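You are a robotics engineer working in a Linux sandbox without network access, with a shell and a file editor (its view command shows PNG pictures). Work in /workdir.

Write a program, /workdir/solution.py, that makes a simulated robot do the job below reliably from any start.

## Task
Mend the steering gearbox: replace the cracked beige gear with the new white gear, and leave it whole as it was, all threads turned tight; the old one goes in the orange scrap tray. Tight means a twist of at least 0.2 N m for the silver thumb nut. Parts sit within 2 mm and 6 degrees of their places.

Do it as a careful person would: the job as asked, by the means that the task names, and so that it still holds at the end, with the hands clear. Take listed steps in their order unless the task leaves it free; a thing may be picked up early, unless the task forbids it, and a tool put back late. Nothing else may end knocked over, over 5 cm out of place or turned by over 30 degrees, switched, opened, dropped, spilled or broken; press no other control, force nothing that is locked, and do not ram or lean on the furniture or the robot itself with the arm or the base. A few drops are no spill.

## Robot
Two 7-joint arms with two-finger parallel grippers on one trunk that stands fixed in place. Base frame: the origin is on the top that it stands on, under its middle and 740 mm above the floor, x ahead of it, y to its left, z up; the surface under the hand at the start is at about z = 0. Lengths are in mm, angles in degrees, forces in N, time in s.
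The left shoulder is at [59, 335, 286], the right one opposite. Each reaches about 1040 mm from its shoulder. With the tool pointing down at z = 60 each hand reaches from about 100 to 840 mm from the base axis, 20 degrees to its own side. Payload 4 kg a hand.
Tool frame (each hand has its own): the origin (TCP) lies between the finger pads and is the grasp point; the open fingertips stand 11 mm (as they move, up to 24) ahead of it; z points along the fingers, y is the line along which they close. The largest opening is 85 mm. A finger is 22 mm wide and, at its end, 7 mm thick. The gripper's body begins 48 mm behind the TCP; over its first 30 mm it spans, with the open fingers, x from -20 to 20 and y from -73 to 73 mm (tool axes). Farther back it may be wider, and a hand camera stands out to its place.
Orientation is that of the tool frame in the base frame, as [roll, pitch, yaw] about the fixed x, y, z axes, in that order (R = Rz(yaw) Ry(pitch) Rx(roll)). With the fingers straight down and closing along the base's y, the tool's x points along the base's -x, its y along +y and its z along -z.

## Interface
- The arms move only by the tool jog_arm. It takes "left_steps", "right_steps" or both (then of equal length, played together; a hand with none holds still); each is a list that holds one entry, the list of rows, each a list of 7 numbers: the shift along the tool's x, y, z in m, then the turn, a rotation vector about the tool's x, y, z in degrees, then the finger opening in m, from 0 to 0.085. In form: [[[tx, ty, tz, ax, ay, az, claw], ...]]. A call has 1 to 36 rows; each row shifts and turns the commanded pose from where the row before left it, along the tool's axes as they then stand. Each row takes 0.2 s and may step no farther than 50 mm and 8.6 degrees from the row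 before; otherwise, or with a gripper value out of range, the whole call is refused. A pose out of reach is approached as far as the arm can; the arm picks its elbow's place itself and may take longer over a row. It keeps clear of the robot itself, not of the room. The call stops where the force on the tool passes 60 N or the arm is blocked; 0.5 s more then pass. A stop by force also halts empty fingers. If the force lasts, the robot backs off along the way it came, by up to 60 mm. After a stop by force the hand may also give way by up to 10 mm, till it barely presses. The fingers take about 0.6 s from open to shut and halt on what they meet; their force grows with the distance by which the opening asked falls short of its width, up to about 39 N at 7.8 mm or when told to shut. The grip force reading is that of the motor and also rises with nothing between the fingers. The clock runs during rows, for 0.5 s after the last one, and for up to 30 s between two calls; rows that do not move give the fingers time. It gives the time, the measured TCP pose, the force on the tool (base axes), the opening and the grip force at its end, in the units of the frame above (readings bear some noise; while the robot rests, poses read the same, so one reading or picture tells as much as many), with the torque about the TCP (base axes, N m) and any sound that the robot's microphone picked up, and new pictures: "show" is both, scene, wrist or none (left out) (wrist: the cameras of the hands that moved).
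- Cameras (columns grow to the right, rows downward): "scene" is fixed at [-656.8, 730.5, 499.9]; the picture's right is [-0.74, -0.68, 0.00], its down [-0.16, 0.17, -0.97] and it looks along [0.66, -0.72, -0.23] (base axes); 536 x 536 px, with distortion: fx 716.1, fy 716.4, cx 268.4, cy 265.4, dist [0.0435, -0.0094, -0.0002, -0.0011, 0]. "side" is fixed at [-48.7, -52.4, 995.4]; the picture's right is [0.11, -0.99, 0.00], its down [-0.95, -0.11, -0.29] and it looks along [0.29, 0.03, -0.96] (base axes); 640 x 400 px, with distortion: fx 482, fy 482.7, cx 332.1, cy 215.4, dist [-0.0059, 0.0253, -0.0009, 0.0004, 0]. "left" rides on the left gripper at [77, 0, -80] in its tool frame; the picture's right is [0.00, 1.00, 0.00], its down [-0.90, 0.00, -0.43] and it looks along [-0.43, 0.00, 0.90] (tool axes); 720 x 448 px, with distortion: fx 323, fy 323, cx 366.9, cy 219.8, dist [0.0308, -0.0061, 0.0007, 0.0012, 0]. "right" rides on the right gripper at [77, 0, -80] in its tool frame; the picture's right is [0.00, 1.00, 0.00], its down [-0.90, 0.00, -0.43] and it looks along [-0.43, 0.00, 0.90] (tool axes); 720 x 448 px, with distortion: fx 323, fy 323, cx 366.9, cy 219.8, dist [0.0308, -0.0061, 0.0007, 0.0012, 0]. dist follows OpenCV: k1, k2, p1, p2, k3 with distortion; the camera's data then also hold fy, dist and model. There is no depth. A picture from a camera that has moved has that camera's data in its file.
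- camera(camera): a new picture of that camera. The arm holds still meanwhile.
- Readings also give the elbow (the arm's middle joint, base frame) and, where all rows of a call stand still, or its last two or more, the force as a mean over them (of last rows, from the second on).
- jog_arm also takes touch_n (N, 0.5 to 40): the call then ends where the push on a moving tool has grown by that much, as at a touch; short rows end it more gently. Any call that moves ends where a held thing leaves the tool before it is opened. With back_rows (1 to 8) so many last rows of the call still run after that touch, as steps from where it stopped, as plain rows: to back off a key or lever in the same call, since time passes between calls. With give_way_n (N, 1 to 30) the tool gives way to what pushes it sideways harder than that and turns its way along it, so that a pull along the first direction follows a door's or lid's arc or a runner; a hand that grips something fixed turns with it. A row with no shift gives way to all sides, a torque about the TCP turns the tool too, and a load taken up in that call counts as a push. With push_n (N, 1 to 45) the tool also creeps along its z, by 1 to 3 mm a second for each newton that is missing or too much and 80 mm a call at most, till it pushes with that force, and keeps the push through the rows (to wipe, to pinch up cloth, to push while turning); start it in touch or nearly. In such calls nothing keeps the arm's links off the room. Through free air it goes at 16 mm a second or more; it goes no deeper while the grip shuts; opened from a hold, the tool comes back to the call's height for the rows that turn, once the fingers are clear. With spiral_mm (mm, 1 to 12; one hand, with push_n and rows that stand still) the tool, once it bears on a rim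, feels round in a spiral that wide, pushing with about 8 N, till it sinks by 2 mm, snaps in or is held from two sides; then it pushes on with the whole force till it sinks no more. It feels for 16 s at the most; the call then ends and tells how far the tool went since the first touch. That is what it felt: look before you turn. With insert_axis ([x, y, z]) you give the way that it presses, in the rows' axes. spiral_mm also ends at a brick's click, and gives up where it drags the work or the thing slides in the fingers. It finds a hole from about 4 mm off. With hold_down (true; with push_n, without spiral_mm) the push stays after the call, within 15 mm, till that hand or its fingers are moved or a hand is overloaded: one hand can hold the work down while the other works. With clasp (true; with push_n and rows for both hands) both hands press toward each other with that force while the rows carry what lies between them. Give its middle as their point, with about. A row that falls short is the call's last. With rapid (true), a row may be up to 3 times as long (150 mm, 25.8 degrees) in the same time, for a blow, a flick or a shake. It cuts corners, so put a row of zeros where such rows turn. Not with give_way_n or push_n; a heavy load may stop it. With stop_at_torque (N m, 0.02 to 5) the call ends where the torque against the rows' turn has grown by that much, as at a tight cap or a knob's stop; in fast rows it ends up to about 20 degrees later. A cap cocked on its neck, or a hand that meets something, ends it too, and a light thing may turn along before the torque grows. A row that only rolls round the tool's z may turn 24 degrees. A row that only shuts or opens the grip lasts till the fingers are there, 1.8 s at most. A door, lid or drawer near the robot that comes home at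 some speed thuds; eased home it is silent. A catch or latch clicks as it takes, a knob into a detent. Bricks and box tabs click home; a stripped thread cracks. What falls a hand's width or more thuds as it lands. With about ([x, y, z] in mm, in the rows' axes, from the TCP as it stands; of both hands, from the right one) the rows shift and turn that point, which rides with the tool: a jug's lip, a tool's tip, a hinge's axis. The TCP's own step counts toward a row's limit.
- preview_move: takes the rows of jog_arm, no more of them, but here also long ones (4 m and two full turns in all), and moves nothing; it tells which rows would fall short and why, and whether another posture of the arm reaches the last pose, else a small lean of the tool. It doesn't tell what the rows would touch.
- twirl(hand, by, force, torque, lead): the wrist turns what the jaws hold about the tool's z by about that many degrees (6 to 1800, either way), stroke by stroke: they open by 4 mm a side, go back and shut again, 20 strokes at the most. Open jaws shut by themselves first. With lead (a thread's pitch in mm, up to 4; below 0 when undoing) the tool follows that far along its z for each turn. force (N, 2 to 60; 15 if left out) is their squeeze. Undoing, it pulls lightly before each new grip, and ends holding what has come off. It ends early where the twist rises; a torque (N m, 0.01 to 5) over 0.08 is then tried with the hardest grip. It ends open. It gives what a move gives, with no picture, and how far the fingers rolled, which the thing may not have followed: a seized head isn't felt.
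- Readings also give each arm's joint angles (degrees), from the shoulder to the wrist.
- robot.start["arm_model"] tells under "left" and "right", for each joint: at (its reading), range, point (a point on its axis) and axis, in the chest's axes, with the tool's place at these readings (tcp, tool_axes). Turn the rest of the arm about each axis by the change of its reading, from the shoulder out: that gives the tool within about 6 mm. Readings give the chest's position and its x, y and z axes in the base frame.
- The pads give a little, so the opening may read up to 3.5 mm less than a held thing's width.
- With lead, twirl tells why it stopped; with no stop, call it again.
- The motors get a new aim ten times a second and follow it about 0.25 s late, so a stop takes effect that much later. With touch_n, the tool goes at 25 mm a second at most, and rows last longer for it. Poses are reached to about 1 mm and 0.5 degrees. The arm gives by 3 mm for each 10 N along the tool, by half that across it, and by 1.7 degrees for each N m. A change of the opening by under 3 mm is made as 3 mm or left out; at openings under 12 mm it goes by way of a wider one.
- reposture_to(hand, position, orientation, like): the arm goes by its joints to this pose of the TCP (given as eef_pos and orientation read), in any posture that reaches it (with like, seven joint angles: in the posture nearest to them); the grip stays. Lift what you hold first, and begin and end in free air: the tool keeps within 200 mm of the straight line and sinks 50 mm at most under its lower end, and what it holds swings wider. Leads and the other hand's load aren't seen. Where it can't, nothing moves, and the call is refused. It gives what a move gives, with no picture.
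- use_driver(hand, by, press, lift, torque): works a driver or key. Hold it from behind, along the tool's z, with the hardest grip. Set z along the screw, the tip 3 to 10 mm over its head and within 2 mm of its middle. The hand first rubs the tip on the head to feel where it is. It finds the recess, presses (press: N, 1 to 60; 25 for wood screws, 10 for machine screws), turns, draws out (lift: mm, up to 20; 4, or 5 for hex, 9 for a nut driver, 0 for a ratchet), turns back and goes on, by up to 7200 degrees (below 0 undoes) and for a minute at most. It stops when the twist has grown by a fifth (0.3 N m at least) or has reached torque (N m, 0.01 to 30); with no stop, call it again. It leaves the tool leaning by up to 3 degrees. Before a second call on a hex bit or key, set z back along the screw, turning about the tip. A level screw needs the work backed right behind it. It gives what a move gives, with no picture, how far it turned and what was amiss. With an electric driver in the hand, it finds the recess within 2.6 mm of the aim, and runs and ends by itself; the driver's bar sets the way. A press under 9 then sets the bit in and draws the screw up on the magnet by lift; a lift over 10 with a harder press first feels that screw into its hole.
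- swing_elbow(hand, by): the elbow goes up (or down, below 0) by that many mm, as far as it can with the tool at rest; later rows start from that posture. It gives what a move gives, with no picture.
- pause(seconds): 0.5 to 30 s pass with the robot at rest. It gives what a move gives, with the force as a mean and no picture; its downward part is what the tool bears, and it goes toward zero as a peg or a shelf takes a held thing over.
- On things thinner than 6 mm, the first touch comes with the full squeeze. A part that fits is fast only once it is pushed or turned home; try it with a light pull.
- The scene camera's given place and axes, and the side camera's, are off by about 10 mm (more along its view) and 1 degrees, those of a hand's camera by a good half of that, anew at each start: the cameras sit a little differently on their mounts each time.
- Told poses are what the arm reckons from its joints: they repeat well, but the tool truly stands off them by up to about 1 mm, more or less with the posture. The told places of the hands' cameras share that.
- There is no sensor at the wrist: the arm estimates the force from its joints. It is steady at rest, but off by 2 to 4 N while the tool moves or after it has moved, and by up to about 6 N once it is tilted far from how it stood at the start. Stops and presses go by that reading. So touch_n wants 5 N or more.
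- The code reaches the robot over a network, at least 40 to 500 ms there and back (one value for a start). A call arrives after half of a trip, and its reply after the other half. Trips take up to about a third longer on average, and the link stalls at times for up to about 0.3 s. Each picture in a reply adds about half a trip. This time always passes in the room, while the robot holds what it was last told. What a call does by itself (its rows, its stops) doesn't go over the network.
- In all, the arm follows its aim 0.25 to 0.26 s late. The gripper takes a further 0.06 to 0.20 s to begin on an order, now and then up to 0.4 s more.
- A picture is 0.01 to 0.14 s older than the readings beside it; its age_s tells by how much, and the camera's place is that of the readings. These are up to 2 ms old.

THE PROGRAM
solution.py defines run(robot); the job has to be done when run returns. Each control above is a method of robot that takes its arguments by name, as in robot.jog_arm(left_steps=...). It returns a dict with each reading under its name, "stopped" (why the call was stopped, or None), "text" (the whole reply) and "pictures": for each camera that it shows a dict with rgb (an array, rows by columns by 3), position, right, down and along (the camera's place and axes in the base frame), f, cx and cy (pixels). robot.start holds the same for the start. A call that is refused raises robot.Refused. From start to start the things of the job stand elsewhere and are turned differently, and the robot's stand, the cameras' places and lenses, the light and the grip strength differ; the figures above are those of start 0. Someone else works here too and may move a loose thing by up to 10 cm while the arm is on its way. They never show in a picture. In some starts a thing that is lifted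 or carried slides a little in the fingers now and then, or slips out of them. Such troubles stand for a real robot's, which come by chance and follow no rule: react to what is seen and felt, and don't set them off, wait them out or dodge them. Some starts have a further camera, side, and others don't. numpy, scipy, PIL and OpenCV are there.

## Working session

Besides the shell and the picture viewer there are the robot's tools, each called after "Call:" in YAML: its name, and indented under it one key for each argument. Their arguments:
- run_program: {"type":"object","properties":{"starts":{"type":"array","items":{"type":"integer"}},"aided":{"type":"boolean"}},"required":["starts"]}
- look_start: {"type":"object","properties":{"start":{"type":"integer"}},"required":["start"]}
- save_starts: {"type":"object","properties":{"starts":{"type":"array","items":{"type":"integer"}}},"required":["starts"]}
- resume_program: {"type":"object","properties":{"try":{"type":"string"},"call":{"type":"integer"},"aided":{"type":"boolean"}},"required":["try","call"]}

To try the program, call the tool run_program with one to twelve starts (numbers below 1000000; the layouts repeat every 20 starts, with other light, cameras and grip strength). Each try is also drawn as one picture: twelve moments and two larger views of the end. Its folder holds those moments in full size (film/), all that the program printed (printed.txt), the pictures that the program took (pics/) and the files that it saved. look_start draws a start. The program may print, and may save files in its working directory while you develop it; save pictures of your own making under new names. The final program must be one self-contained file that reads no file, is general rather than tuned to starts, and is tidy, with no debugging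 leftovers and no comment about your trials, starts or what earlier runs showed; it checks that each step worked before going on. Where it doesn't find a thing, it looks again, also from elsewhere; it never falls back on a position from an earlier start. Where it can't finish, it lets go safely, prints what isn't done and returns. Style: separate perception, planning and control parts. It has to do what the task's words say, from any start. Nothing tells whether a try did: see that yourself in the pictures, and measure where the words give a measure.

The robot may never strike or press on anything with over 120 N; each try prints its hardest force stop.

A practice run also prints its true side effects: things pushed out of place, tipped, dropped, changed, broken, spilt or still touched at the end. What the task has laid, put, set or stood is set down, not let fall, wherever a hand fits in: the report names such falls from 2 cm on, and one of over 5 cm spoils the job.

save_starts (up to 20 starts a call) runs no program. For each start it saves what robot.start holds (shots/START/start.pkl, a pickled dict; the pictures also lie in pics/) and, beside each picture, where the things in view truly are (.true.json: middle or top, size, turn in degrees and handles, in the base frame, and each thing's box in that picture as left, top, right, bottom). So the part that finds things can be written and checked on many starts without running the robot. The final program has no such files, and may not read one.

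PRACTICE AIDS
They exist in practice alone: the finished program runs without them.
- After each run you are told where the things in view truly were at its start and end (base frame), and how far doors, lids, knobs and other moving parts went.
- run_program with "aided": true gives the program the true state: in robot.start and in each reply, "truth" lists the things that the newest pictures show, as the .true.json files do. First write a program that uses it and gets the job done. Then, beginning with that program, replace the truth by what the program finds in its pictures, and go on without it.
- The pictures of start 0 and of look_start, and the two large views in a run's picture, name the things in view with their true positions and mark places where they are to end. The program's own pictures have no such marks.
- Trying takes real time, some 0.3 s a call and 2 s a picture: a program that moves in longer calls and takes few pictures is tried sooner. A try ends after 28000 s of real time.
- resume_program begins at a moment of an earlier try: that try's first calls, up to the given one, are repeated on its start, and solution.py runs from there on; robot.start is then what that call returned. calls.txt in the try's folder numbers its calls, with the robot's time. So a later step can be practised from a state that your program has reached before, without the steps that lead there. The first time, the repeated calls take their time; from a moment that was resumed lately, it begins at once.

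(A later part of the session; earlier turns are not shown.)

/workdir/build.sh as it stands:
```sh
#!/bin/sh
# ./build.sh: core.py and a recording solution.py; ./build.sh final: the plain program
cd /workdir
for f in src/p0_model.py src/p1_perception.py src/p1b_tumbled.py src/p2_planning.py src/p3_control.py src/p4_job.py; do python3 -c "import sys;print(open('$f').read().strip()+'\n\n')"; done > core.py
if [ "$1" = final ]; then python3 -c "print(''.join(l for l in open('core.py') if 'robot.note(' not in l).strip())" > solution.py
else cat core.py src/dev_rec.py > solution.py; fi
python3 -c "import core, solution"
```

Call:
run_program:
  starts: [128,133,143,132,136,126,131,124,125,142,148,153]

```text
start 128: the program ran to its end; ended at 1337 s after 767 calls; force stops 0; side effects: none; picture: runs/022_start128/film.png
truly, at the start (base frame, mm): new white gear middle [281.0, 64.0, 10.0], turned -45.0 degrees; blue middle gear middle [150.0, 133.0, 76.0], turned -90.0 degrees; red output gear middle [150.0, 96.0, 93.0], turned -90.0 degrees; silver bridge plate middle [150.0, 135.0, 96.0], turned -90.0 degrees; silver thumb nut middle [118.0, 212.0, 108.0], turned -90.0 degrees; silver thumb nut middle [182.0, 212.0, 108.0], turned -90.0 degrees; silver thumb nut middle [150.0, 56.0, 108.0], turned -90.0 degrees; cracked beige gear middle [150.0, 171.0, 66.0], turned -90.0 degrees; scrap top [150.0, -140.0, 4.0], turned -90.0 degrees; gearbox leaflet middle [474.0, 59.0, 133.0], turned -84.0 degrees; motor pinion middle [150.0, 208.0, 61.0], turned to 0.0 degrees (shut 0.0, open 360.0); orange scrap tray middle [150.0, -140.0, 15.0], turned -90.0 degrees
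truly, at the end (base frame, mm): new white gear middle [150.0, 170.0, 66.0], turned 91.0 degrees; blue middle gear middle [150.0, 133.0, 76.0], turned -154.0 degrees; red output gear middle [150.0, 96.0, 93.0], turned -91.0 degrees; silver bridge plate middle [151.0, 135.0, 96.0], turned -90.0 degrees; silver thumb nut middle [118.0, 212.0, 108.0], turned -11.0 degrees; silver thumb nut middle [182.0, 212.0, 108.0], turned -104.0 degrees; silver thumb nut middle [150.0, 56.0, 108.0], turned 146.0 degrees; cracked beige gear middle [147.0, -141.0, 14.0], turned -84.0 degrees; scrap top [150.0, -140.0, 4.0], turned -90.0 degrees
truly, parts that move: motor pinion turns from 0 (shut) to 360 (open) degrees: 0 at the start, 0 to 0 on the way, 0 at the end
The gearbox is mended.

start 133: the program ran to its end; ended at 1694 s after 813 calls; force stops 0; side effects: none; picture: runs/022_start133/film.png
truly, at the start (base frame, mm): new white gear middle [16.0, 150.0, 10.0], turned -150.0 degrees; blue middle gear middle [150.0, 133.0, 76.0], turned -90.0 degrees; red output gear middle [150.0, 96.0, 93.0], turned -90.0 degrees; silver bridge plate middle [150.0, 135.0, 96.0], turned -90.0 degrees; silver thumb nut middle [118.0, 212.0, 108.0], turned -90.0 degrees; silver thumb nut middle [182.0, 212.0, 108.0], turned -90.0 degrees; silver thumb nut middle [150.0, 56.0, 108.0], turned -90.0 degrees; cracked beige gear middle [150.0, 171.0, 66.0], turned -90.0 degrees; scrap top [150.0, -140.0, 4.0], turned -90.0 degrees; gearbox leaflet middle [469.0, 122.0, 133.0], turned -103.0 degrees; motor pinion middle [150.0, 208.0, 61.0], turned to 0.0 degrees (shut 0.0, open 360.0)
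truly, at the end (base frame, mm): new white gear middle [150.0, 171.0, 66.0], turned -159.0 degrees; blue middle gear middle [150.0, 133.0, 76.0], turned -89.0 degrees; red output gear middle [150.0, 96.0, 93.0], turned -91.0 degrees; silver bridge plate middle [150.0, 135.0, 96.0], turned -90.0 degrees; silver thumb nut middle [118.0, 212.0, 108.0], turned -14.0 degrees; silver thumb nut middle [182.0, 212.0, 108.0], turned 17.0 degrees; silver thumb nut middle [150.0, 56.0, 108.0], turned 126.0 degrees; cracked beige gear middle [151.0, -145.0, 14.0], turned -120.0 degrees; scrap top [150.0, -140.0, 4.0], turned -90.0 degrees
truly, parts that move: motor pinion turns from 0 (shut) to 360 (open) degrees: 0 at the start, 0 to 0 on the way, 0 at the end
Trying to fit the blue gear: the blue gear has slid in the fingers
Trying to screw the third nut tight: the right hand stopped in row 7 (right hand): the held thing left the tool; the commanded pose is now the measured one
The gearbox is mended.

start 143: the program ran to its end; ended at 1437 s after 761 calls; force stops 0; side effects: none; picture: runs/022_start143/film.png
truly, at the start (base frame, mm): new white gear middle [256.0, 215.0, 10.0], turned -92.0 degrees; blue middle gear middle [150.0, 133.0, 76.0], turned -90.0 degrees; red output gear middle [150.0, 96.0, 93.0], turned -90.0 degrees; silver bridge plate middle [150.0, 135.0, 96.0], turned -90.0 degrees; silver thumb nut middle [118.0, 212.0, 108.0], turned -90.0 degrees; silver thumb nut middle [182.0, 212.0, 108.0], turned -90.0 degrees; silver thumb nut middle [150.0, 56.0, 108.0], turned -90.0 degrees; cracked beige gear middle [150.0, 171.0, 66.0], turned -90.0 degrees; scrap top [150.0, -140.0, 4.0], turned -90.0 degrees; gearbox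 leaflet middle [471.0, 113.0, 133.0], turned -90.0 degrees; motor pinion middle [150.0, 208.0, 61.0], turned to 0.0 degrees (shut 0.0, open 360.0)
truly, at the end (base frame, mm): new white gear middle [150.0, 171.0, 66.0], turned 22.0 degrees; blue middle gear middle [150.0, 133.0, 76.0], turned 14.0 degrees; red output gear middle [150.0, 96.0, 93.0], turned -79.0 degrees; silver bridge plate middle [151.0, 135.0, 96.0], turned -90.0 degrees; silver thumb nut middle [118.0, 212.0, 108.0], turned 31.0 degrees; silver thumb nut middle [182.0, 212.0, 108.0], turned -3.0 degrees; silver thumb nut middle [150.0, 56.0, 108.0], turned 133.0 degrees; cracked beige gear middle [149.0, -138.0, 14.0], turned -15.0 degrees; scrap top [150.0, -140.0, 4.0], turned -90.0 degrees
truly, parts that move: motor pinion turns from 0 (shut) to 360 (open) degrees: 0 at the start, 0 to 0 on the way, 0 at the end
The gearbox is mended.

start 132: the program ran to its end; ended at 1227 s after 604 calls; force stops 0; side effects: none; picture: runs/022_start132/film.png
truly, at the start (base frame, mm): new white gear middle [297.0, 134.0, 10.0], turned -81.0 degrees; blue middle gear middle [200.0, -17.0, 76.0], turned -90.0 degrees; red output gear middle [200.0, -54.0, 93.0], turned -90.0 degrees; silver bridge plate middle [200.0, -15.0, 96.0], turned -90.0 degrees; silver thumb nut middle [168.0, 62.0, 108.0], turned -90.0 degrees; silver thumb nut middle [232.0, 62.0, 108.0], turned -90.0 degrees; silver thumb nut middle [200.0, -94.0, 108.0], turned -90.0 degrees; cracked beige gear middle [200.0, 21.0, 66.0], turned -90.0 degrees; scrap top [200.0, -290.0, 4.0], turned -90.0 degrees; gearbox leaflet middle [509.0, 58.0, 133.0], turned -106.0 degrees; motor pinion middle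 [200.0, 58.0, 61.0], turned to 0.0 degrees (shut 0.0, open 360.0); blue filament spool middle [540.0, -530.0, 28.0], turned 180.0 degrees; orange scrap tray middle [200.0, -290.0, 15.0], turned -90.0 degrees
truly, at the end (base frame, mm): new white gear middle [200.0, 21.0, 66.0], turned -160.0 degrees; blue middle gear middle [200.0, -17.0, 76.0], turned -60.0 degrees; red output gear middle [200.0, -54.0, 93.0], turned -75.0 degrees; silver bridge plate middle [200.0, -15.0, 96.0], turned -90.0 degrees; silver thumb nut middle [168.0, 62.0, 108.0], turned 87.0 degrees; silver thumb nut middle [232.0, 62.0, 108.0], turned 68.0 degrees; silver thumb nut middle [200.0, -94.0, 108.0], turned 103.0 degrees; cracked beige gear middle [216.0, -290.0, 14.0], turned -54.0 degrees; scrap top [200.0, -290.0, 4.0], turned -90.0 degrees
truly, parts that move: motor pinion turns from 0 (shut) to 360 (open) degrees: 0 at the start, 0 to 0 on the way, 0 at the end
The gearbox is mended.

start 136: the program ran to its end; ended at 1363 s after 590 calls; force stops 0; side effects: none; picture: runs/022_start136/film.png
truly, at the start (base frame, mm): new white gear middle [94.0, 158.0, 10.0], turned 11.0 degrees; blue middle gear middle [200.0, -17.0, 76.0], turned -90.0 degrees; red output gear middle [200.0, -54.0, 93.0], turned -90.0 degrees; silver bridge plate middle [200.0, -15.0, 96.0], turned -90.0 degrees; silver thumb nut middle [168.0, 62.0, 108.0], turned -90.0 degrees; silver thumb nut middle [232.0, 62.0, 108.0], turned -90.0 degrees; silver thumb nut middle [200.0, -94.0, 108.0], turned -90.0 degrees; cracked beige gear middle [200.0, 21.0, 66.0], turned -90.0 degrees; scrap top [200.0, -290.0, 4.0], turned -90.0 degrees; gearbox leaflet middle [498.0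, 125.0, 133.0], turned -84.0 degrees; blue filament spool middle [540.0, -530.0, 28.0], turned 180.0 degrees; orange scrap tray middle [200.0, -290.0, 15.0], turned -90.0 degrees
truly, at the end (base frame, mm): new white gear middle [200.0, 21.0, 66.0], turned 48.0 degrees; blue middle gear middle [200.0, -17.0, 76.0], turned -94.0 degrees; red output gear middle [200.0, -54.0, 93.0], turned -88.0 degrees; silver bridge plate middle [200.0, -15.0, 96.0], turned -90.0 degrees; silver thumb nut middle [168.0, 62.0, 108.0], turned 73.0 degrees; silver thumb nut middle [232.0, 62.0, 108.0], turned 119.0 degrees; silver thumb nut middle [200.0, -94.0, 108.0], turned 101.0 degrees; cracked beige gear middle [214.0, -290.0, 14.0], turned -52.0 degrees; scrap top [200.0, -290.0, 4.0], turned -90.0 degrees
truly, parts that move: motor pinion turns from 0 (shut) to 360 (open) degrees: 0 at the start, 0 to 0 on the way, 0 at the end
The gearbox is mended.

start 126: the program ran to its end; ended at 1317 s after 633 calls; force stops 0; side effects: none; picture: runs/022_start126/film.png
truly, at the start (base frame, mm): new white gear middle [246.0, 119.0, 10.0], turned 60.0 degrees; blue middle gear middle [150.0, 83.0, 76.0], turned -90.0 degrees; red output gear middle [150.0, 46.0, 93.0], turned -90.0 degrees; silver bridge plate middle [150.0, 85.0, 96.0], turned -90.0 degrees; silver thumb nut middle [118.0, 162.0, 108.0], turned -90.0 degrees; silver thumb nut middle [182.0, 162.0, 108.0], turned -90.0 degrees; silver thumb nut middle [150.0, 6.0, 108.0], turned -90.0 degrees; cracked beige gear middle [150.0, 121.0, 66.0], turned -90.0 degrees; scrap top [150.0, -190.0, 4.0], turned -90.0 degrees; gearbox leaflet middle [461.0, 39.0, 133.0], turned -74.0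 degrees; motor pinion middle [150.0, 158.0, 61.0], turned to 0.0 degrees (shut 0.0, open 360.0); orange scrap tray middle [150.0, -190.0, 15.0], turned -90.0 degrees
truly, at the end (base frame, mm): new white gear middle [150.0, 120.0, 66.0], turned 159.0 degrees; blue middle gear middle [150.0, 83.0, 76.0], turned -85.0 degrees; red output gear middle [150.0, 46.0, 93.0], turned -78.0 degrees; silver bridge plate middle [150.0, 85.0, 96.0], turned -90.0 degrees; silver thumb nut middle [118.0, 162.0, 108.0], turned -17.0 degrees; silver thumb nut middle [182.0, 162.0, 108.0], turned 118.0 degrees; silver thumb nut middle [150.0, 6.0, 108.0], turned 119.0 degrees; cracked beige gear middle [150.0, -196.0, 14.0], turned -11.0 degrees; scrap top [150.0, -190.0, 4.0], turned -90.0 degrees
truly, parts that move: motor pinion turns from 0 (shut) to 360 (open) degrees: 0 at the start, 0 to 0 on the way, 0 at the end
The gearbox is mended.

start 131: the program ran to its end; ended at 1326 s after 626 calls; force stops 0; side effects: none; picture: runs/022_start131/film.png
truly, at the start (base frame, mm): new white gear middle [-2.0, 232.0, 10.0], turned -89.0 degrees; blue middle gear middle [150.0, 33.0, 76.0], turned -90.0 degrees; red output gear middle [150.0, -4.0, 93.0], turned -90.0 degrees; silver bridge plate middle [150.0, 35.0, 96.0], turned -90.0 degrees; silver thumb nut middle [118.0, 112.0, 108.0], turned -90.0 degrees; silver thumb nut middle [182.0, 112.0, 108.0], turned -90.0 degrees; silver thumb nut middle [150.0, -44.0, 108.0], turned -90.0 degrees; cracked beige gear middle [150.0, 71.0, 66.0], turned -90.0 degrees; scrap top [116.0, -136.0, 4.0], turned -31.0 degrees; gearbox leaflet middle [421.0, 120.0, 133.0], turned -94.0 degrees; motor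 pinion middle [150.0, 108.0, 61.0], turned to 0.0 degrees (shut 0.0, open 360.0)
truly, at the end (base frame, mm): new white gear middle [150.0, 71.0, 66.0], turned 159.0 degrees; blue middle gear middle [150.0, 34.0, 76.0], turned -99.0 degrees; red output gear middle [150.0, -4.0, 93.0], turned -100.0 degrees; silver bridge plate middle [151.0, 35.0, 96.0], turned -90.0 degrees; silver thumb nut middle [118.0, 112.0, 108.0], turned 108.0 degrees; silver thumb nut middle [182.0, 112.0, 108.0], turned 30.0 degrees; silver thumb nut middle [150.0, -44.0, 108.0], turned 87.0 degrees; cracked beige gear middle [115.0, -137.0, 14.0], turned -171.0 degrees; scrap top [116.0, -136.0, 4.0], turned -31.0 degrees
truly, parts that move: motor pinion turns from 0 (shut) to 360 (open) degrees: 0 at the start, 0 to 0 on the way, 0 at the end
Trying to fit the bridge: the right hand stopped in row 6 (right hand): the held thing left the tool; the commanded pose is now the measured one
Trying to fit the bridge: the right hand stopped in row 7 (right hand): the held thing left the tool; the commanded pose is now the measured one
The gearbox is mended.

start 124: the program ran to its end; ended at 1282 s after 610 calls; force stops 0; side effects: none; picture: runs/022_start124/film.png
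truly, at the start (base frame, mm): new white gear middle [185.0, -172.0, 10.0], turned -178.0 degrees; blue middle gear middle [300.0, -317.0, 76.0], turned -90.0 degrees; red output gear middle [300.0, -354.0, 93.0], turned -90.0 degrees; silver bridge plate middle [300.0, -315.0, 96.0], turned -90.0 degrees; silver thumb nut middle [268.0, -238.0, 108.0], turned -90.0 degrees; silver thumb nut middle [332.0, -238.0, 108.0], turned -90.0 degrees; silver thumb nut middle [300.0, -394.0, 108.0], turned -90.0 degrees; cracked beige gear middle [300.0, -279.0, 66.0], turned -90.0 degrees; scrap top [300.0, -590.0, 4.0], turned -90.0 degrees; gearbox leaflet middle [516.0, -208.0, 133.0], turned -84.0 degrees; motor pinion middle [300.0, -242.0, 61.0], turned to 0.0 degrees (shut 0.0, open 360.0); orange scrap tray middle [300.0, -590.0, 15.0], turned -90.0 degrees
truly, at the end (base frame, mm): new white gear middle [300.0, -280.0, 66.0], turned 89.0 degrees; blue middle gear middle [300.0, -317.0, 76.0], turned -83.0 degrees; red output gear middle [300.0, -354.0, 93.0], turned 3.0 degrees; silver bridge plate middle [299.0, -315.0, 96.0], turned -90.0 degrees; silver thumb nut middle [268.0, -238.0, 108.0], turned 109.0 degrees; silver thumb nut middle [332.0, -238.0, 108.0], turned 98.0 degrees; silver thumb nut middle [300.0, -394.0, 108.0], turned 178.0 degrees; cracked beige gear middle [300.0, -589.0, 14.0], turned -113.0 degrees; scrap top [300.0, -590.0, 4.0], turned -90.0 degrees
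truly, parts that move: motor pinion turns from 0 (shut) to 360 (open) degrees: 0 at the start, 0 to 0 on the way, 0 at the end
Trying to fit the red gear: the fingers shut to 0.0 mm, not 16.1
Trying to screw the first nut tight: the first nut has slid in the fingers
The gearbox is mended.

start 125: the program ran to its end; ended at 1170 s after 584 calls; force stops 0; side effects: none; picture: runs/022_start125/film.png
truly, at the start (base frame, mm): new white gear middle [287.0, 561.0, 10.0], turned 166.0 degrees; blue middle gear middle [300.0, 283.0, 76.0], turned -90.0 degrees; red output gear middle [300.0, 246.0, 93.0], turned -90.0 degrees; silver bridge plate middle [300.0, 285.0, 96.0], turned -90.0 degrees; silver thumb nut middle [268.0, 362.0, 108.0], turned -90.0 degrees; silver thumb nut middle [332.0, 362.0, 108.0], turned -90.0 degrees; silver thumb nut middle [300.0, 206.0, 108.0], turned -90.0 degrees; cracked beige gear middle [300.0, 321.0, 66.0], turned -90.0 degrees; scrap top [300.0, 10.0, 4.0], turned -90.0 degrees; gearbox leaflet middle [519.0, 357.0, 133.0], turned -103.0 degrees; motor pinion middle [300.0, 358.0, 61.0], turned to 0.0 degrees (shut 0.0, open 360.0); orange scrap tray middle [300.0, 10.0, 15.0], turned -90.0 degrees; blue filament spool middle [640.0, -230.0, 28.0], turned 180.0 degrees
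truly, at the end (base frame, mm): new white gear middle [300.0, 321.0, 66.0], turned -146.0 degrees; blue middle gear middle [300.0, 284.0, 76.0], turned -95.0 degrees; red output gear middle [300.0, 246.0, 93.0], turned -103.0 degrees; silver bridge plate middle [301.0, 285.0, 96.0], turned -90.0 degrees; silver thumb nut middle [268.0, 362.0, 108.0], turned 126.0 degrees; silver thumb nut middle [332.0, 362.0, 108.0], turned 107.0 degrees; silver thumb nut middle [300.0, 206.0, 108.0], turned 142.0 degrees; cracked beige gear middle [304.0, 12.0, 14.0], turned -126.0 degrees; scrap top [300.0, 10.0, 4.0], turned -90.0 degrees
truly, parts that move: motor pinion turns from 0 (shut) to 360 (open) degrees: 0 at the start, 0 to 0 on the way, 0 at the end
Trying to screw the first nut tight: the first nut has slid in the fingers
The gearbox is mended.

start 142: the program ran to its end; ended at 1323 s after 661 calls; force stops 0; side effects: none; picture: runs/022_start142/film.png
truly, at the start (base frame, mm): new white gear middle [178.0, 372.0, 10.0], turned 85.0 degrees; blue middle gear middle [300.0, 183.0, 76.0], turned -90.0 degrees; red output gear middle [300.0, 146.0, 93.0], turned -90.0 degrees; silver bridge plate middle [300.0, 185.0, 96.0], turned -90.0 degrees; silver thumb nut middle [268.0, 262.0, 108.0], turned -90.0 degrees; silver thumb nut middle [332.0, 262.0, 108.0], turned -90.0 degrees; silver thumb nut middle [300.0, 106.0, 108.0], turned -90.0 degrees; cracked beige gear middle [300.0, 221.0, 66.0], turned -90.0 degrees; scrap top [287.0, 7.0, 4.0], turned 157.0 degrees; gearbox leaflet middle [602.0, 79.0, 133.0], turned -76.0 degrees; orange scrap tray middle [287.0, 7.0, 15.0], turned 157.0 degrees; motor pinion middle [300.0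, 258.0, 61.0], turned to 0.0 degrees (shut 0.0, open 360.0)
truly, at the end (base frame, mm): new white gear middle [300.0, 220.0, 66.0], turned 62.0 degrees; blue middle gear middle [300.0, 183.0, 76.0], turned -127.0 degrees; red output gear middle [300.0, 146.0, 93.0], turned 119.0 degrees; silver bridge plate middle [300.0, 185.0, 96.0], turned -90.0 degrees; silver thumb nut middle [268.0, 262.0, 108.0], turned 116.0 degrees; silver thumb nut middle [332.0, 262.0, 108.0], turned 144.0 degrees; silver thumb nut middle [300.0, 106.0, 108.0], turned 140.0 degrees; cracked beige gear middle [289.0, 3.0, 14.0], turned -84.0 degrees; scrap top [287.0, 7.0, 4.0], turned 157.0 degrees
truly, parts that move: motor pinion turns from 0 (shut) to 360 (open) degrees: 0 at the start, 0 to 0 on the way, 0 at the end
Trying to take off the red gear: the left hand stopped in row 1 (left hand): the held thing left the tool; the commanded pose is now the measured one
Trying to take off the red gear: the red gear has fallen onto its seat
Trying to fit the blue gear: the fingers shut to 0.0 mm, not 25.7
Trying to fit the blue gear: the blue gear has slid in the fingers
The gearbox is mended.

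start 148: the program ran to its end; ended at 1511 s after 769 calls; force stops 0; side effects: none; picture: runs/022_start148/film.png
truly, at the start (base frame, mm): new white gear middle [281.0, 64.0, 10.0], turned -45.0 degrees; blue middle gear middle [150.0, 133.0, 76.0], turned -90.0 degrees; red output gear middle [150.0, 96.0, 93.0], turned -90.0 degrees; silver bridge plate middle [150.0, 135.0, 96.0], turned -90.0 degrees; silver thumb nut middle [118.0, 212.0, 108.0], turned -90.0 degrees; silver thumb nut middle [182.0, 212.0, 108.0], turned -90.0 degrees; silver thumb nut middle [150.0, 56.0, 108.0], turned -90.0 degrees; cracked beige gear middle [150.0, 171.0, 66.0], turned -90.0 degrees; scrap top [150.0, -140.0, 4.0], turned -90.0 degrees; gearbox leaflet middle [474.0, 59.0, 133.0], turned -84.0 degrees; motor pinion middle [150.0, 208.0, 61.0], turned to 0.0 degrees (shut 0.0, open 360.0); orange scrap tray middle [150.0, -140.0, 15.0], turned -90.0 degrees
truly, at the end (base frame, mm): new white gear middle [150.0, 171.0, 66.0], turned -7.0 degrees; blue middle gear middle [150.0, 133.0, 76.0], turned -84.0 degrees; red output gear middle [150.0, 96.0, 93.0], turned -79.0 degrees; silver bridge plate middle [150.0, 135.0, 96.0], turned -90.0 degrees; silver thumb nut middle [118.0, 212.0, 108.0], turned -5.0 degrees; silver thumb nut middle [182.0, 212.0, 108.0], turned -82.0 degrees; silver thumb nut middle [150.0, 56.0, 108.0], turned 120.0 degrees; cracked beige gear middle [151.0, -142.0, 14.0], turned -139.0 degrees; scrap top [150.0, -140.0, 4.0], turned -90.0 degrees
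truly, parts that move: motor pinion turns from 0 (shut) to 360 (open) degrees: 0 at the start, 0 to 0 on the way, 0 at the end
The gearbox is mended.

start 153: the program ran to its end; ended at 1433 s after 767 calls; force stops 0; side effects: none; picture: runs/022_start153/film.png
truly, at the start (base frame, mm): new white gear middle [16.0, 150.0, 10.0], turned -150.0 degrees; blue middle gear middle [150.0, 133.0, 76.0], turned -90.0 degrees; red output gear middle [150.0, 96.0, 93.0], turned -90.0 degrees; silver bridge plate middle [150.0, 135.0, 96.0], turned -90.0 degrees; silver thumb nut middle [118.0, 212.0, 108.0], turned -90.0 degrees; silver thumb nut middle [182.0, 212.0, 108.0], turned -90.0 degrees; silver thumb nut middle [150.0, 56.0, 108.0], turned -90.0 degrees; cracked beige gear middle [150.0, 171.0, 66.0], turned -90.0 degrees; scrap top [150.0, -140.0, 4.0], turned -90.0 degrees; gearbox leaflet middle [469.0, 122.0, 133.0], turned -103.0 degrees; motor pinion middle [150.0, 208.0, 61.0], turned to 0.0 degrees (shut 0.0, open 360.0); orange scrap tray middle [150.0, -140.0, 15.0], turned -90.0 degrees
truly, at the end (base frame, mm): new white gear middle [150.0, 171.0, 66.0], turned -117.0 degrees; blue middle gear middle [150.0, 133.0, 76.0], turned -106.0 degrees; red output gear middle [150.0, 96.0, 93.0], turned -97.0 degrees; silver bridge plate middle [150.0, 135.0, 96.0], turned -90.0 degrees; silver thumb nut middle [118.0, 212.0, 108.0], turned 3.0 degrees; silver thumb nut middle [182.0, 212.0, 108.0], turned -9.0 degrees; silver thumb nut middle [150.0, 56.0, 108.0], turned 133.0 degrees; cracked beige gear middle [149.0, -141.0, 14.0], turned -119.0 degrees; scrap top [150.0, -140.0, 4.0], turned -90.0 degrees
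truly, parts that move: motor pinion turns from 0 (shut) to 360 (open) degrees: 0 at the start, -0.6 to 0 on the way, -0.6 at the end
The gearbox is mended.
```

View /workdir/runs/022_start133/film.png

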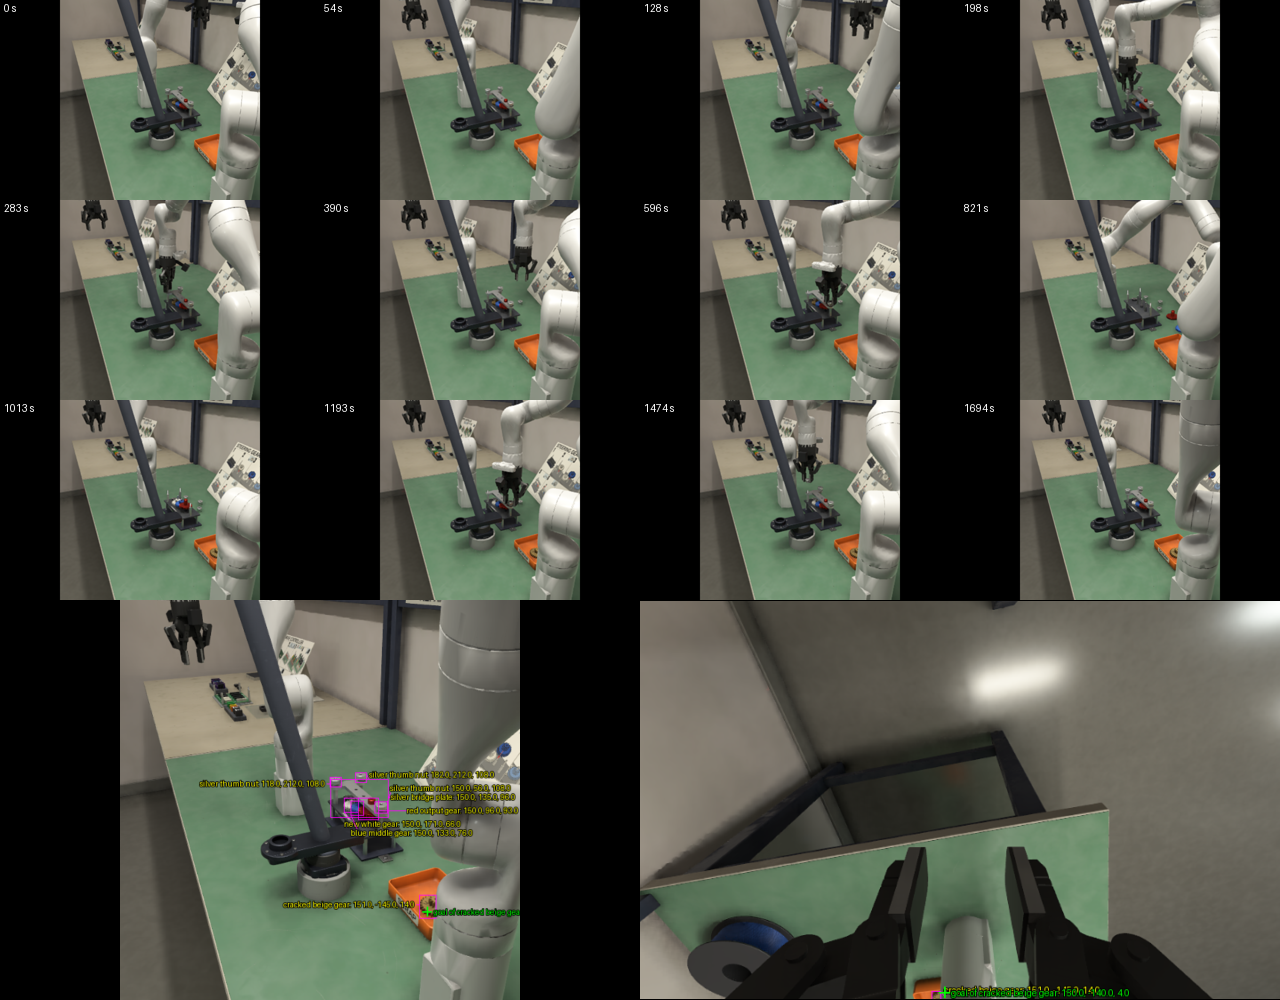

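```bash
cd /workdir; grep -il "crack" runs/022_*/trace.txt | head -0; grep -ho "thud[a-z ]*\|crack[s ]*$\|click[a-z ]*" runs/022_*/trace.txt | sort | uniq -c; grep -h "twirl" runs/022_*/trace.txt | sed 's/^#[0-9]* //' | cut -c1-200 | sed 's/[0-9.]\+/N/g' | sort | uniq -c; grep -h "  tight" runs/022_*/trace.txt | awk '{printf "%.2f:%s ", $2,$3}'; echo; grep -h "slide " runs/022_*/trace.txt | awk '{k=$2" "$3; h=$NF; if (h>1.4) print}' | head -30; grep -h spiral runs/022_*/trace.txt | wc -l
```

```text
      6 twirl {'hand': 'left', 'by': N, 'torque': N, 'lead': N} the twist at the wrist rose to the torque asked for
      5 twirl {'hand': 'right', 'by': N, 'torque': N, 'lead': N} 
     30 twirl {'hand': 'right', 'by': N, 'torque': N, 'lead': N} the twist at the wrist rose to the torque asked for
-0.16:True -0.17:True -0.15:True -0.18:True -0.22:True -0.17:True -0.17:False -0.32:True -0.40:True -0.18:True -0.34:True -0.17:True -0.16:True -0.17:True -0.27:True 0.70:False -0.09:True -0.28:True -0.22:False -0.35:True 0.01:False -0.20:True -0.18:True -0.12:True -0.21:True -0.13:True -0.24:True -0.22:False -0.33:True -0.16:True -0.19:True -0.20:True -0.18:True -0.17:True -0.17:True -0.14:True -0.21:True -0.18:True -0.17:True -0.15:True -0.18:True 
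    slide new gear 0 39.2
    slide new gear 0 37.5
    slide third nut 0 4.2
    slide first nut 0 3.8
    slide red gear 0 19.0
    slide second nut 0 4.8
    slide red gear 0 19.5
    slide second nut 0 4.3
    slide new gear 0 39.2
    slide bridge 0 19.0
20
```

```bash
cd /workdir; ./build.sh final; wc solution.py; awk 'length>110' solution.py | wc -l; grep -n "note(\|open(\|pickle\|truth\|print(\|start [0-9]\|TODO\|debug" solution.py; python3 -m pyflakes solution.py 2>&1 | head; cat src/p1_perception.py
```

```text
  2335  13452 114304 solution.py
0
1719:                print(f"Trying to {words}: {trouble}")
1738:                print(f"Backing off: {trouble}")
2333:            print("Not done: " + "; ".join(words for words, _, _ in steps[number:-1]))
2335:    print("The gearbox is mended.")
python3.13: No module named pyflakes
# ======================================================================================
# Perception
# ======================================================================================

MAP_CELL, MAP_TOP = 10.0, 280.0
MAP_X, MAP_Y = np.arange(-250, 751, MAP_CELL), np.arange(-800, 801, MAP_CELL)

# Greenness and warmth (log ratios of the channels), each less that of the mat.
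COLOURS = {"mat": (0.0, 0.0), "white": (-0.21, 0.06), "beige": (-0.15, 0.47),
           "blue": (-0.32, -0.72), "red": (-0.62, 1.32), "orange": (-0.21, 1.2)}
NUT_TOP, HUB_TOP = 116.0, 110.0
LANDMARKS = (*((stud, NUT_TOP, NUT.marks[0][1]) for stud in STUDS),
             (OUTPUT_SHAFT, HUB_TOP, OUTPUT_GEAR.marks[0][1]))


def colour_labels(rgb):
    """For each pixel the number of its nearest colour in COLOURS, or -1 where it is dark."""
    red, green, blue = np.moveaxis(np.log(cv2.GaussianBlur(rgb, (0, 0), 0.8) + 6), -1, 0)
    traits = np.stack([green - (red + blue) / 2, red - blue, (red + blue) / 2], -1)
    mat = (traits[..., 0] > 0.12) & (green > red + 0.05) & (green > 3.5)
    traits -= np.median(traits[mat], axis=0) if mat.mean() > 0.02 else (0.22, 0.0, 4.55)
    misfit = [(2.5 * (traits[..., 0] - g)) ** 2 + (traits[..., 1] - w) ** 2
              for g, w in COLOURS.values()]
    labels = np.argmin(misfit, axis=0)
    floor = np.where(labels == list(COLOURS).index("white"), -0.4, -1.1)
    return np.where(traits[..., 2] > floor, labels, -1)


class Mount:
    """How a camera sits off its given place: a shift and a turn in its own axes."""

    def __init__(self):
        self.error = np.zeros(6)


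class View:
    """A picture, and the camera that took it."""

    def __init__(self, picture, mount, offset=0.0):
        self.picture, self.mount = picture, mount
        self.rgb = picture["rgb"].astype(np.float32)
        self.labels = colour_labels(self.rgb)
        self.given_place = np.array(picture["position"], float) - offset
        self.given_axes = Rotation.from_matrix(
            np.transpose([picture["right"], picture["down"], picture["along"]])).as_matrix()

    def camera(self, error=None):
        error = self.mount.error if error is None else error
        return (self.given_place + self.given_axes @ error[:3],
                self.given_axes @ Rotation.from_rotvec(error[3:], degrees=True).as_matrix())

    def project(self, points, error=None):
        place, axes = self.camera(error)
        q = (points - place) @ axes
        x, y = (np.clip(q[..., i] / np.maximum(q[..., 2], 1e-3), -1.6, 1.6) for i in (0, 1))
        k1, k2, p1, p2, k3 = self.picture["dist"]
        r = x * x + y * y
        grow = 1 + r * (k1 + r * (k2 + r * k3))
        x, y = (x * grow + 2 * p1 * x * y + p2 * (r + 2 * x * x),
                y * grow + 2 * p2 * x * y + p1 * (r + 2 * y * y))
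        return np.stack([self.picture["f"] * x + self.picture["cx"],
                         self.picture["fy"] * y + self.picture["cy"]], -1)

    def point_at(self, pixel, z):
        """Roughly where the ray through a pixel meets the height z."""
        place, axes = self.camera()
        flat = np.subtract(pixel, (self.picture["cx"], self.picture["cy"])) / self.picture["f"]
        ray = axes @ np.append(flat / (1 + self.picture["dist"][0] * flat @ flat), 1)
        return place + ray * (z - place[2]) / min(ray[2], -0.05)

    def shows(self, point, border=8):
        pixel = self.project(point)
        return np.all((pixel > border) & (pixel < np.subtract(self.rgb.shape[1::-1], border)), -1)

    def pixel_size(self, point):
        place, axes = self.camera()
        return max((point - place) @ axes[:, 2], 30.0) / self.picture["f"]

    def slope_to(self, point):
        """How far from straight down the camera looks at a point."""
        sight = self.camera()[0] - point
        return np.degrees(np.arctan2(np.hypot(*sight[:2]), sight[2]))

    def mask(self, colour):
        return (self.labels == list(COLOURS).index(colour)).astype(np.float32)

    def sample(self, image, points):
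        """The image's values at a table of points; zero outside the picture."""
        return cv2.remap(image, self.project(points).astype(np.float32), None, cv2.INTER_CUBIC)

    def level(self, image, middle, cells, cell):
        """The image laid on the level plane through a point, that many cells to each side."""
        return self.sample(image, middle + level_offsets(cells, cell))


def level_offsets(cells, cell):
    steps = np.arange(-cells, cells + 1) * cell
    return grid(steps, steps, [0]).reshape(len(steps), len(steps), 3)


def correlate(image, kernel):
    return cv2.matchTemplate(image.astype(np.float32), kernel.astype(np.float32), cv2.TM_CCORR)


def peak(scores, middle, cell):
    """The point with the best score, finer than a cell, and that score."""
    index = np.unravel_index(scores.argmax(), scores.shape)
    fine = np.array(index, float)
    for axis, line in enumerate((scores[:, index[1]], scores[index[0]])):
        if 0 < index[axis] < len(line) - 1:
            a, b, c = line[index[axis] - 1:index[axis] + 2]
            fine[axis] += (a - c) / (2 * (a + c - 2 * b) - 1e-9)
    return middle + np.append((fine - len(scores) // 2) * cell, 0), scores[index]


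def circle_scores(view, middle, radii, cells, cell):
    """For the points of a level square: how well edges follow circles round each, up to 1."""
    pixel = view.pixel_size(middle)
    rim = int((max(radii) + 1.5) / cell) + 1
    image = view.level(view.rgb, middle, cells + rim, cell)
    image = cv2.GaussianBlur(image, (0, 0), max(0.5, 0.5 * pixel / cell))
    dx, dy = (cv2.Sobel(image, cv2.CV_32F, *order) * pixel / cell / 8 for order in ((0, 1), (1, 0)))
    edges = ((dx + 1j * dy) ** 2).sum(-1)
    strength = np.sqrt(np.abs(edges)) + 1e-3
    edges /= strength * (strength + 12)
    offsets = level_offsets(rim, cell)
    distance, angle = np.linalg.norm(offsets, axis=-1), np.radians(2 * bearing(offsets))
    rings = [np.exp(-((distance - radius) / max(0.3, 0.7 * cell)) ** 2) for radius in radii]
    kernel = np.mean([ring / ring.sum() for ring in rings], axis=0)
    return correlate(edges.real, kernel * np.cos(angle)) + correlate(edges.imag, kernel * np.sin(angle))


def find_circle(view, near, radii, reach):
    """The middle of level, concentric circles near a point, and how clear they are."""
    cell = max(0.2, 0.35 * view.pixel_size(near))
    return peak(circle_scores(view, near, radii, int(reach / cell), cell), near, cell)


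def match_gearbox(view):
    """Finds the three nuts round a red hub, as (score, place); the place's height takes up
    what the camera is off along its view."""
    cell, reach, span = 1.5, 18, 84
    stats, middles = cv2.connectedComponentsWithStats(view.mask("red").astype(np.uint8))[2:]
    blobs = 1 + np.argsort(-stats[1:, cv2.CC_STAT_AREA])[:5]
    yaws = np.arange(0, 360, 1.5)
    spots = [*STUDS, MIDDLE, INPUT_SHAFT, OUTPUT_SHAFT]
    shifts = span + np.rint(turned(np.subtract(spots, OUTPUT_SHAFT), yaws[:, None]) / cell).astype(int)
    best = (0.0, None)
    for blob in blobs[stats[blobs, cv2.CC_STAT_AREA] >= 25]:
        for off in np.arange(-28, 29, 7):
            hub = view.point_at(middles[blob], NUT_TOP + off)
            if view.slope_to(hub) > 55:
                continue
            nuts = ndimage.maximum_filter(circle_scores(view, hub, (12.2,), span + reach, cell), 2)
            white, red = (0.25 * cv2.blur(view.level(view.mask(c), hub, span + reach, cell), (9, 9))
                          for c in ("white", "red"))
            size = 2 * reach + 1
            scores = sum(np.lib.stride_tricks.sliding_window_view(layer, (size, size))[tuple(shifts[:, i].T)]
                         for i, layer in enumerate((nuts, nuts, nuts, white, white, 2 * red))) / 4
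            yaw = scores.max(axis=(1, 2)).argmax()
            found, score = peak(scores[yaw], hub, cell)
            if score > best[0]:
                foot = Place(found, yaws[yaw]).point(np.negative(OUTPUT_SHAFT), -NUT_TOP)
                best = (score, Place(foot, yaws[yaw]))
    return best


def calibrate(views, rough):
    """Fits a hand camera's mount and the gearbox's place to pictures of the whole gearbox.
    Gives that place, or None where the pictures do not settle it."""
    mount = views[0].mount

    def landmark(values, number):
        uv, height, _ = LANDMARKS[number]
        return Place(np.append(values[6:8], 0), values[8]).point(uv, height)

    def misfit(values, sightings):
        errors = [view.project(landmark(values, n), values[:6]) - pixel for view, n, pixel in sightings]
        return np.concatenate([*errors, 0.3 * values[:6] / (8, 8, 15, 1, 1, 1)])

    sightings = []
    for view in views:
        score, place = match_gearbox(view)
        if (score > 0.35 and np.hypot(*(place.foot - rough.foot)[:2]) < 50
                and abs(wrap(place.yaw - rough.yaw)) < 15):
            sightings += [(view, n, view.project(place.point(stud, NUT_TOP))) for n, stud in enumerate(STUDS)]
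    values = np.array([*mount.error, *rough.foot[:2], rough.yaw])
    for tolerance, reach in ((2.0, 5.0), (0.5, 2.0), (0.4, None)):
        if len({view for view, _, _ in sightings}) < 3:
            return None
        fit = optimize.least_squares(misfit, values, args=(sightings,), loss="soft_l1", f_scale=tolerance)
        values = fit.x
        mount.error = values[:6]
        if reach:
            circles = [(view, n, *find_circle(view, landmark(values, n), radii, reach))
                       for view in views for n, (_, _, radii) in enumerate(LANDMARKS)
                       if view.shows(landmark(values, n), 25)]
            sightings = [(view, n, view.project(point)) for view, n, point, score in circles if score > 0.35]
    if (np.hypot(*fit.fun[:-6].reshape(-1, 2).T) < 1.5).sum() < 9:
        return None
    return Place(np.append(values[6:8], 0), values[8])


def spot_part(view, kind, near, reach):
    """Patches with a thing's colour and outline that lie on the mat, as (score, place)."""
    cell = 1.5 if kind.is_round else 2.5
    rim, cells = int((kind.radius + 14) / cell), int(reach / cell)
    face = np.array([*near[:2], kind.outline_height])
    ground = view.mask("mat") + (kind is not TRAY) * view.mask(TRAY.colour)
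    own, mat = (view.level(mask, face, cells + rim, cell) for mask in (view.mask(kind.colour), ground))
    yaws = np.zeros(1) if kind.is_round else np.arange(0, 360, 4.0)
    scores = []
    for yaw in yaws:
        gap = kind.distance(turned(level_offsets(rim, cell)[..., :2], -yaw))
        inside, around = (m / m.sum() for m in (gap < -2, (gap > 3) & (gap < 12)))
        scores.append(correlate(own, inside - around) * np.minimum(1, 0.3 + correlate(mat, around)))
    best_yaw, scores = np.argmax(scores, axis=0), np.max(scores, axis=0)
    tops = np.argwhere((scores > 0.25) & (scores == ndimage.maximum_filter(scores, 15)))
    spots = [(scores[i, j], Place(np.append(face[:2] + (np.array([i, j]) - cells) * cell, 0),
                                  yaws[best_yaw[i, j]])) for i, j in tops]
    return sorted(spots, key=lambda spot: -spot[0])[:6]


def measure_part(view, kind, guess, reach):
    """A part's exact place near a guess, from the circles on its top, as (score, place)."""
    if kind.is_round:
        top, score = find_circle(view, guess.point(MIDDLE, kind.height), kind.marks[0][1], reach)
        return score, Place(top - (0, 0, kind.height), guess.yaw)
    cell, swing, turns = 0.3, 40, np.arange(-6, 6.1, 0.15)
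    cells = int(reach / cell)
    scores = []
    for uv, radii in kind.marks:
        mark = guess.point(uv, kind.height)
        if view.shows(mark, 15):
            shifts = turned(uv, guess.yaw + turns) - turned(uv, guess.yaw)
            windows = np.lib.stride_tricks.sliding_window_view(
                circle_scores(view, mark, radii, cells + swing, cell), (2 * cells + 1,) * 2)
            scores.append(windows[tuple(swing + np.rint(shifts / cell).astype(int).T)])
    if len(scores) < 2:
        return 0.0, guess
    scores = np.sum(scores, axis=0) / max(3, len(scores))
    turn = scores.max(axis=(1, 2)).argmax()
    foot, score = peak(scores[turn], guess.foot, cell)
    return score, Place(foot, guess.yaw + turns[turn])


def ring_colours(view, foot, radius, height, angles):
    spokes = turned(np.outer(radius + np.linspace(-0.8, 0.8, 5), (1, 0))[:, None], angles)
    return view.sample(view.rgb, foot + np.insert(spokes, 2, height, axis=-1)).mean(0)


def teeth_phase(view, foot, ring):
    """The bearing of one tooth in a ring, and how plainly the ring shows, up to 1."""
    number, radius, height = ring
    angles = np.arange(0, 360, 0.75)
    tint = np.median(ring_colours(view, foot, 19, 8, angles), axis=0)
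    if ring is WHEEL:
        tint -= 0.8 * np.median(ring_colours(view, foot, 31, 8, angles), axis=0)
    shade = ring_colours(view, foot, radius, height, angles) @ tint
    shade -= ndimage.uniform_filter1d(shade, round(len(angles) / number), mode="wrap")
    wave = np.mean(shade * np.exp(1j * np.radians(number * angles)))
    return np.degrees(np.angle(wave)) / number, np.sqrt(2) * abs(wave) / (shade.std() + 1e-6)


def gear_yaw(view, kind, place):
    """A gear's yaw by its teeth, and how plainly its wheel shows."""
    tooth, plainness = teeth_phase(view, place.foot, WHEEL)
    gaps = tooth + (np.arange(WHEEL_TEETH) + 0.5) * 360 / WHEEL_TEETH
    misfit = 0.002 * np.abs(wrap(gaps - place.yaw))
    if PINION in kind.teeth:
        misfit += np.abs(wrap(gaps - teeth_phase(view, place.foot, PINION)[0], 360 / PINION_TEETH))
    return wrap(gaps[misfit.argmin()]), plainness


def check_seat(view, kind, seat):
    """The place of a part that shows on its seat, with a gear's yaw as it is seen; or None."""
    if kind.teeth:
        yaw, plainness = gear_yaw(view, kind, seat)
        return Place(seat.foot, yaw) if plainness > 0.35 else None
    score, seen = measure_part(view, kind, seat, 4)
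    return seat if score > 0.2 and np.linalg.norm(seen.foot - seat.foot) < 2 else None


def recognise(view, kind, near, reach, others=()):
    """The place of a thing that stands plainly on the mat near a point, away from the
    places of others like it, or None."""
    found = []
    for likeness, place in spot_part(view, kind, near, reach):
        if any(np.hypot(*(place.foot - other.foot)[:2]) < 12 for other in others):
            continue
        if not kind.marks:
            sure = likeness > 0.7 and all(view.shows(place.point(end, kind.height), 30)
                                          for stroke in kind.outline for end in stroke[:2])
        else:
            score, place = measure_part(view, kind, place, 5)
            sure = score > 0.45
        if sure and kind.teeth:
            place.yaw, plainness = gear_yaw(view, kind, place)
            sure = plainness > 0.35
        if sure:
            found.append(place)
    return min(found, key=lambda place: np.hypot(*(place.foot - near)[:2]), default=None)


def lies_in_tray(view, kind, place):
    """Tells whether the tray's colour, and no mat, shows all round a part."""
    spokes = turned((kind.radius + 5, 0), np.arange(0, 360, 5))
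    ring = np.array([[place.point(uv, TRAY_FLOOR) for uv in spokes]])
    tray, mat = (view.sample(view.mask(colour), ring).mean() for colour in (TRAY.colour, "mat"))
    return tray > 0.4 and mat < 0.1


def likely_spots(views, kind):
    """Points on the mat where pictures show something like a thing, the likeliest first."""
    spots = [spot for view in views
             for spot in spot_part(view, kind, view.camera()[0], min(550, 1.3 * view.camera()[0][2]))]
    points = np.array([place.foot for _, place in spots]).reshape(-1, 3)
    weights = np.array([score for score, _ in spots]) ** 3
    together = np.linalg.norm(points[:, None] - points, axis=-1) < 25 + kind.radius / 2
    votes, chosen = together @ weights, []
    for i in np.argsort(-votes - weights):
        if not together[i, chosen].any():
            chosen.append(i)
    return list(points[chosen])


def heights_over_mat(views):
    """A map of how high things may stand: up to where some line of sight reaches the mat."""
    cells = grid(MAP_X, MAP_Y, [0])
    heights = np.zeros(len(cells))
    standing = np.arange(len(cells))
    mats = [cv2.erode(view.mask("mat"), np.ones((3, 3))) for view in views]
    for z in np.arange(0, MAP_TOP, MAP_CELL):
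        for view, mat in zip(views, mats):
            if len(standing):
                standing = standing[view.sample(mat, cells[standing][None] + (0, 0, z))[0] < 0.5]
        heights[standing] = z + MAP_CELL
    return heights.reshape(len(MAP_X), len(MAP_Y))
```

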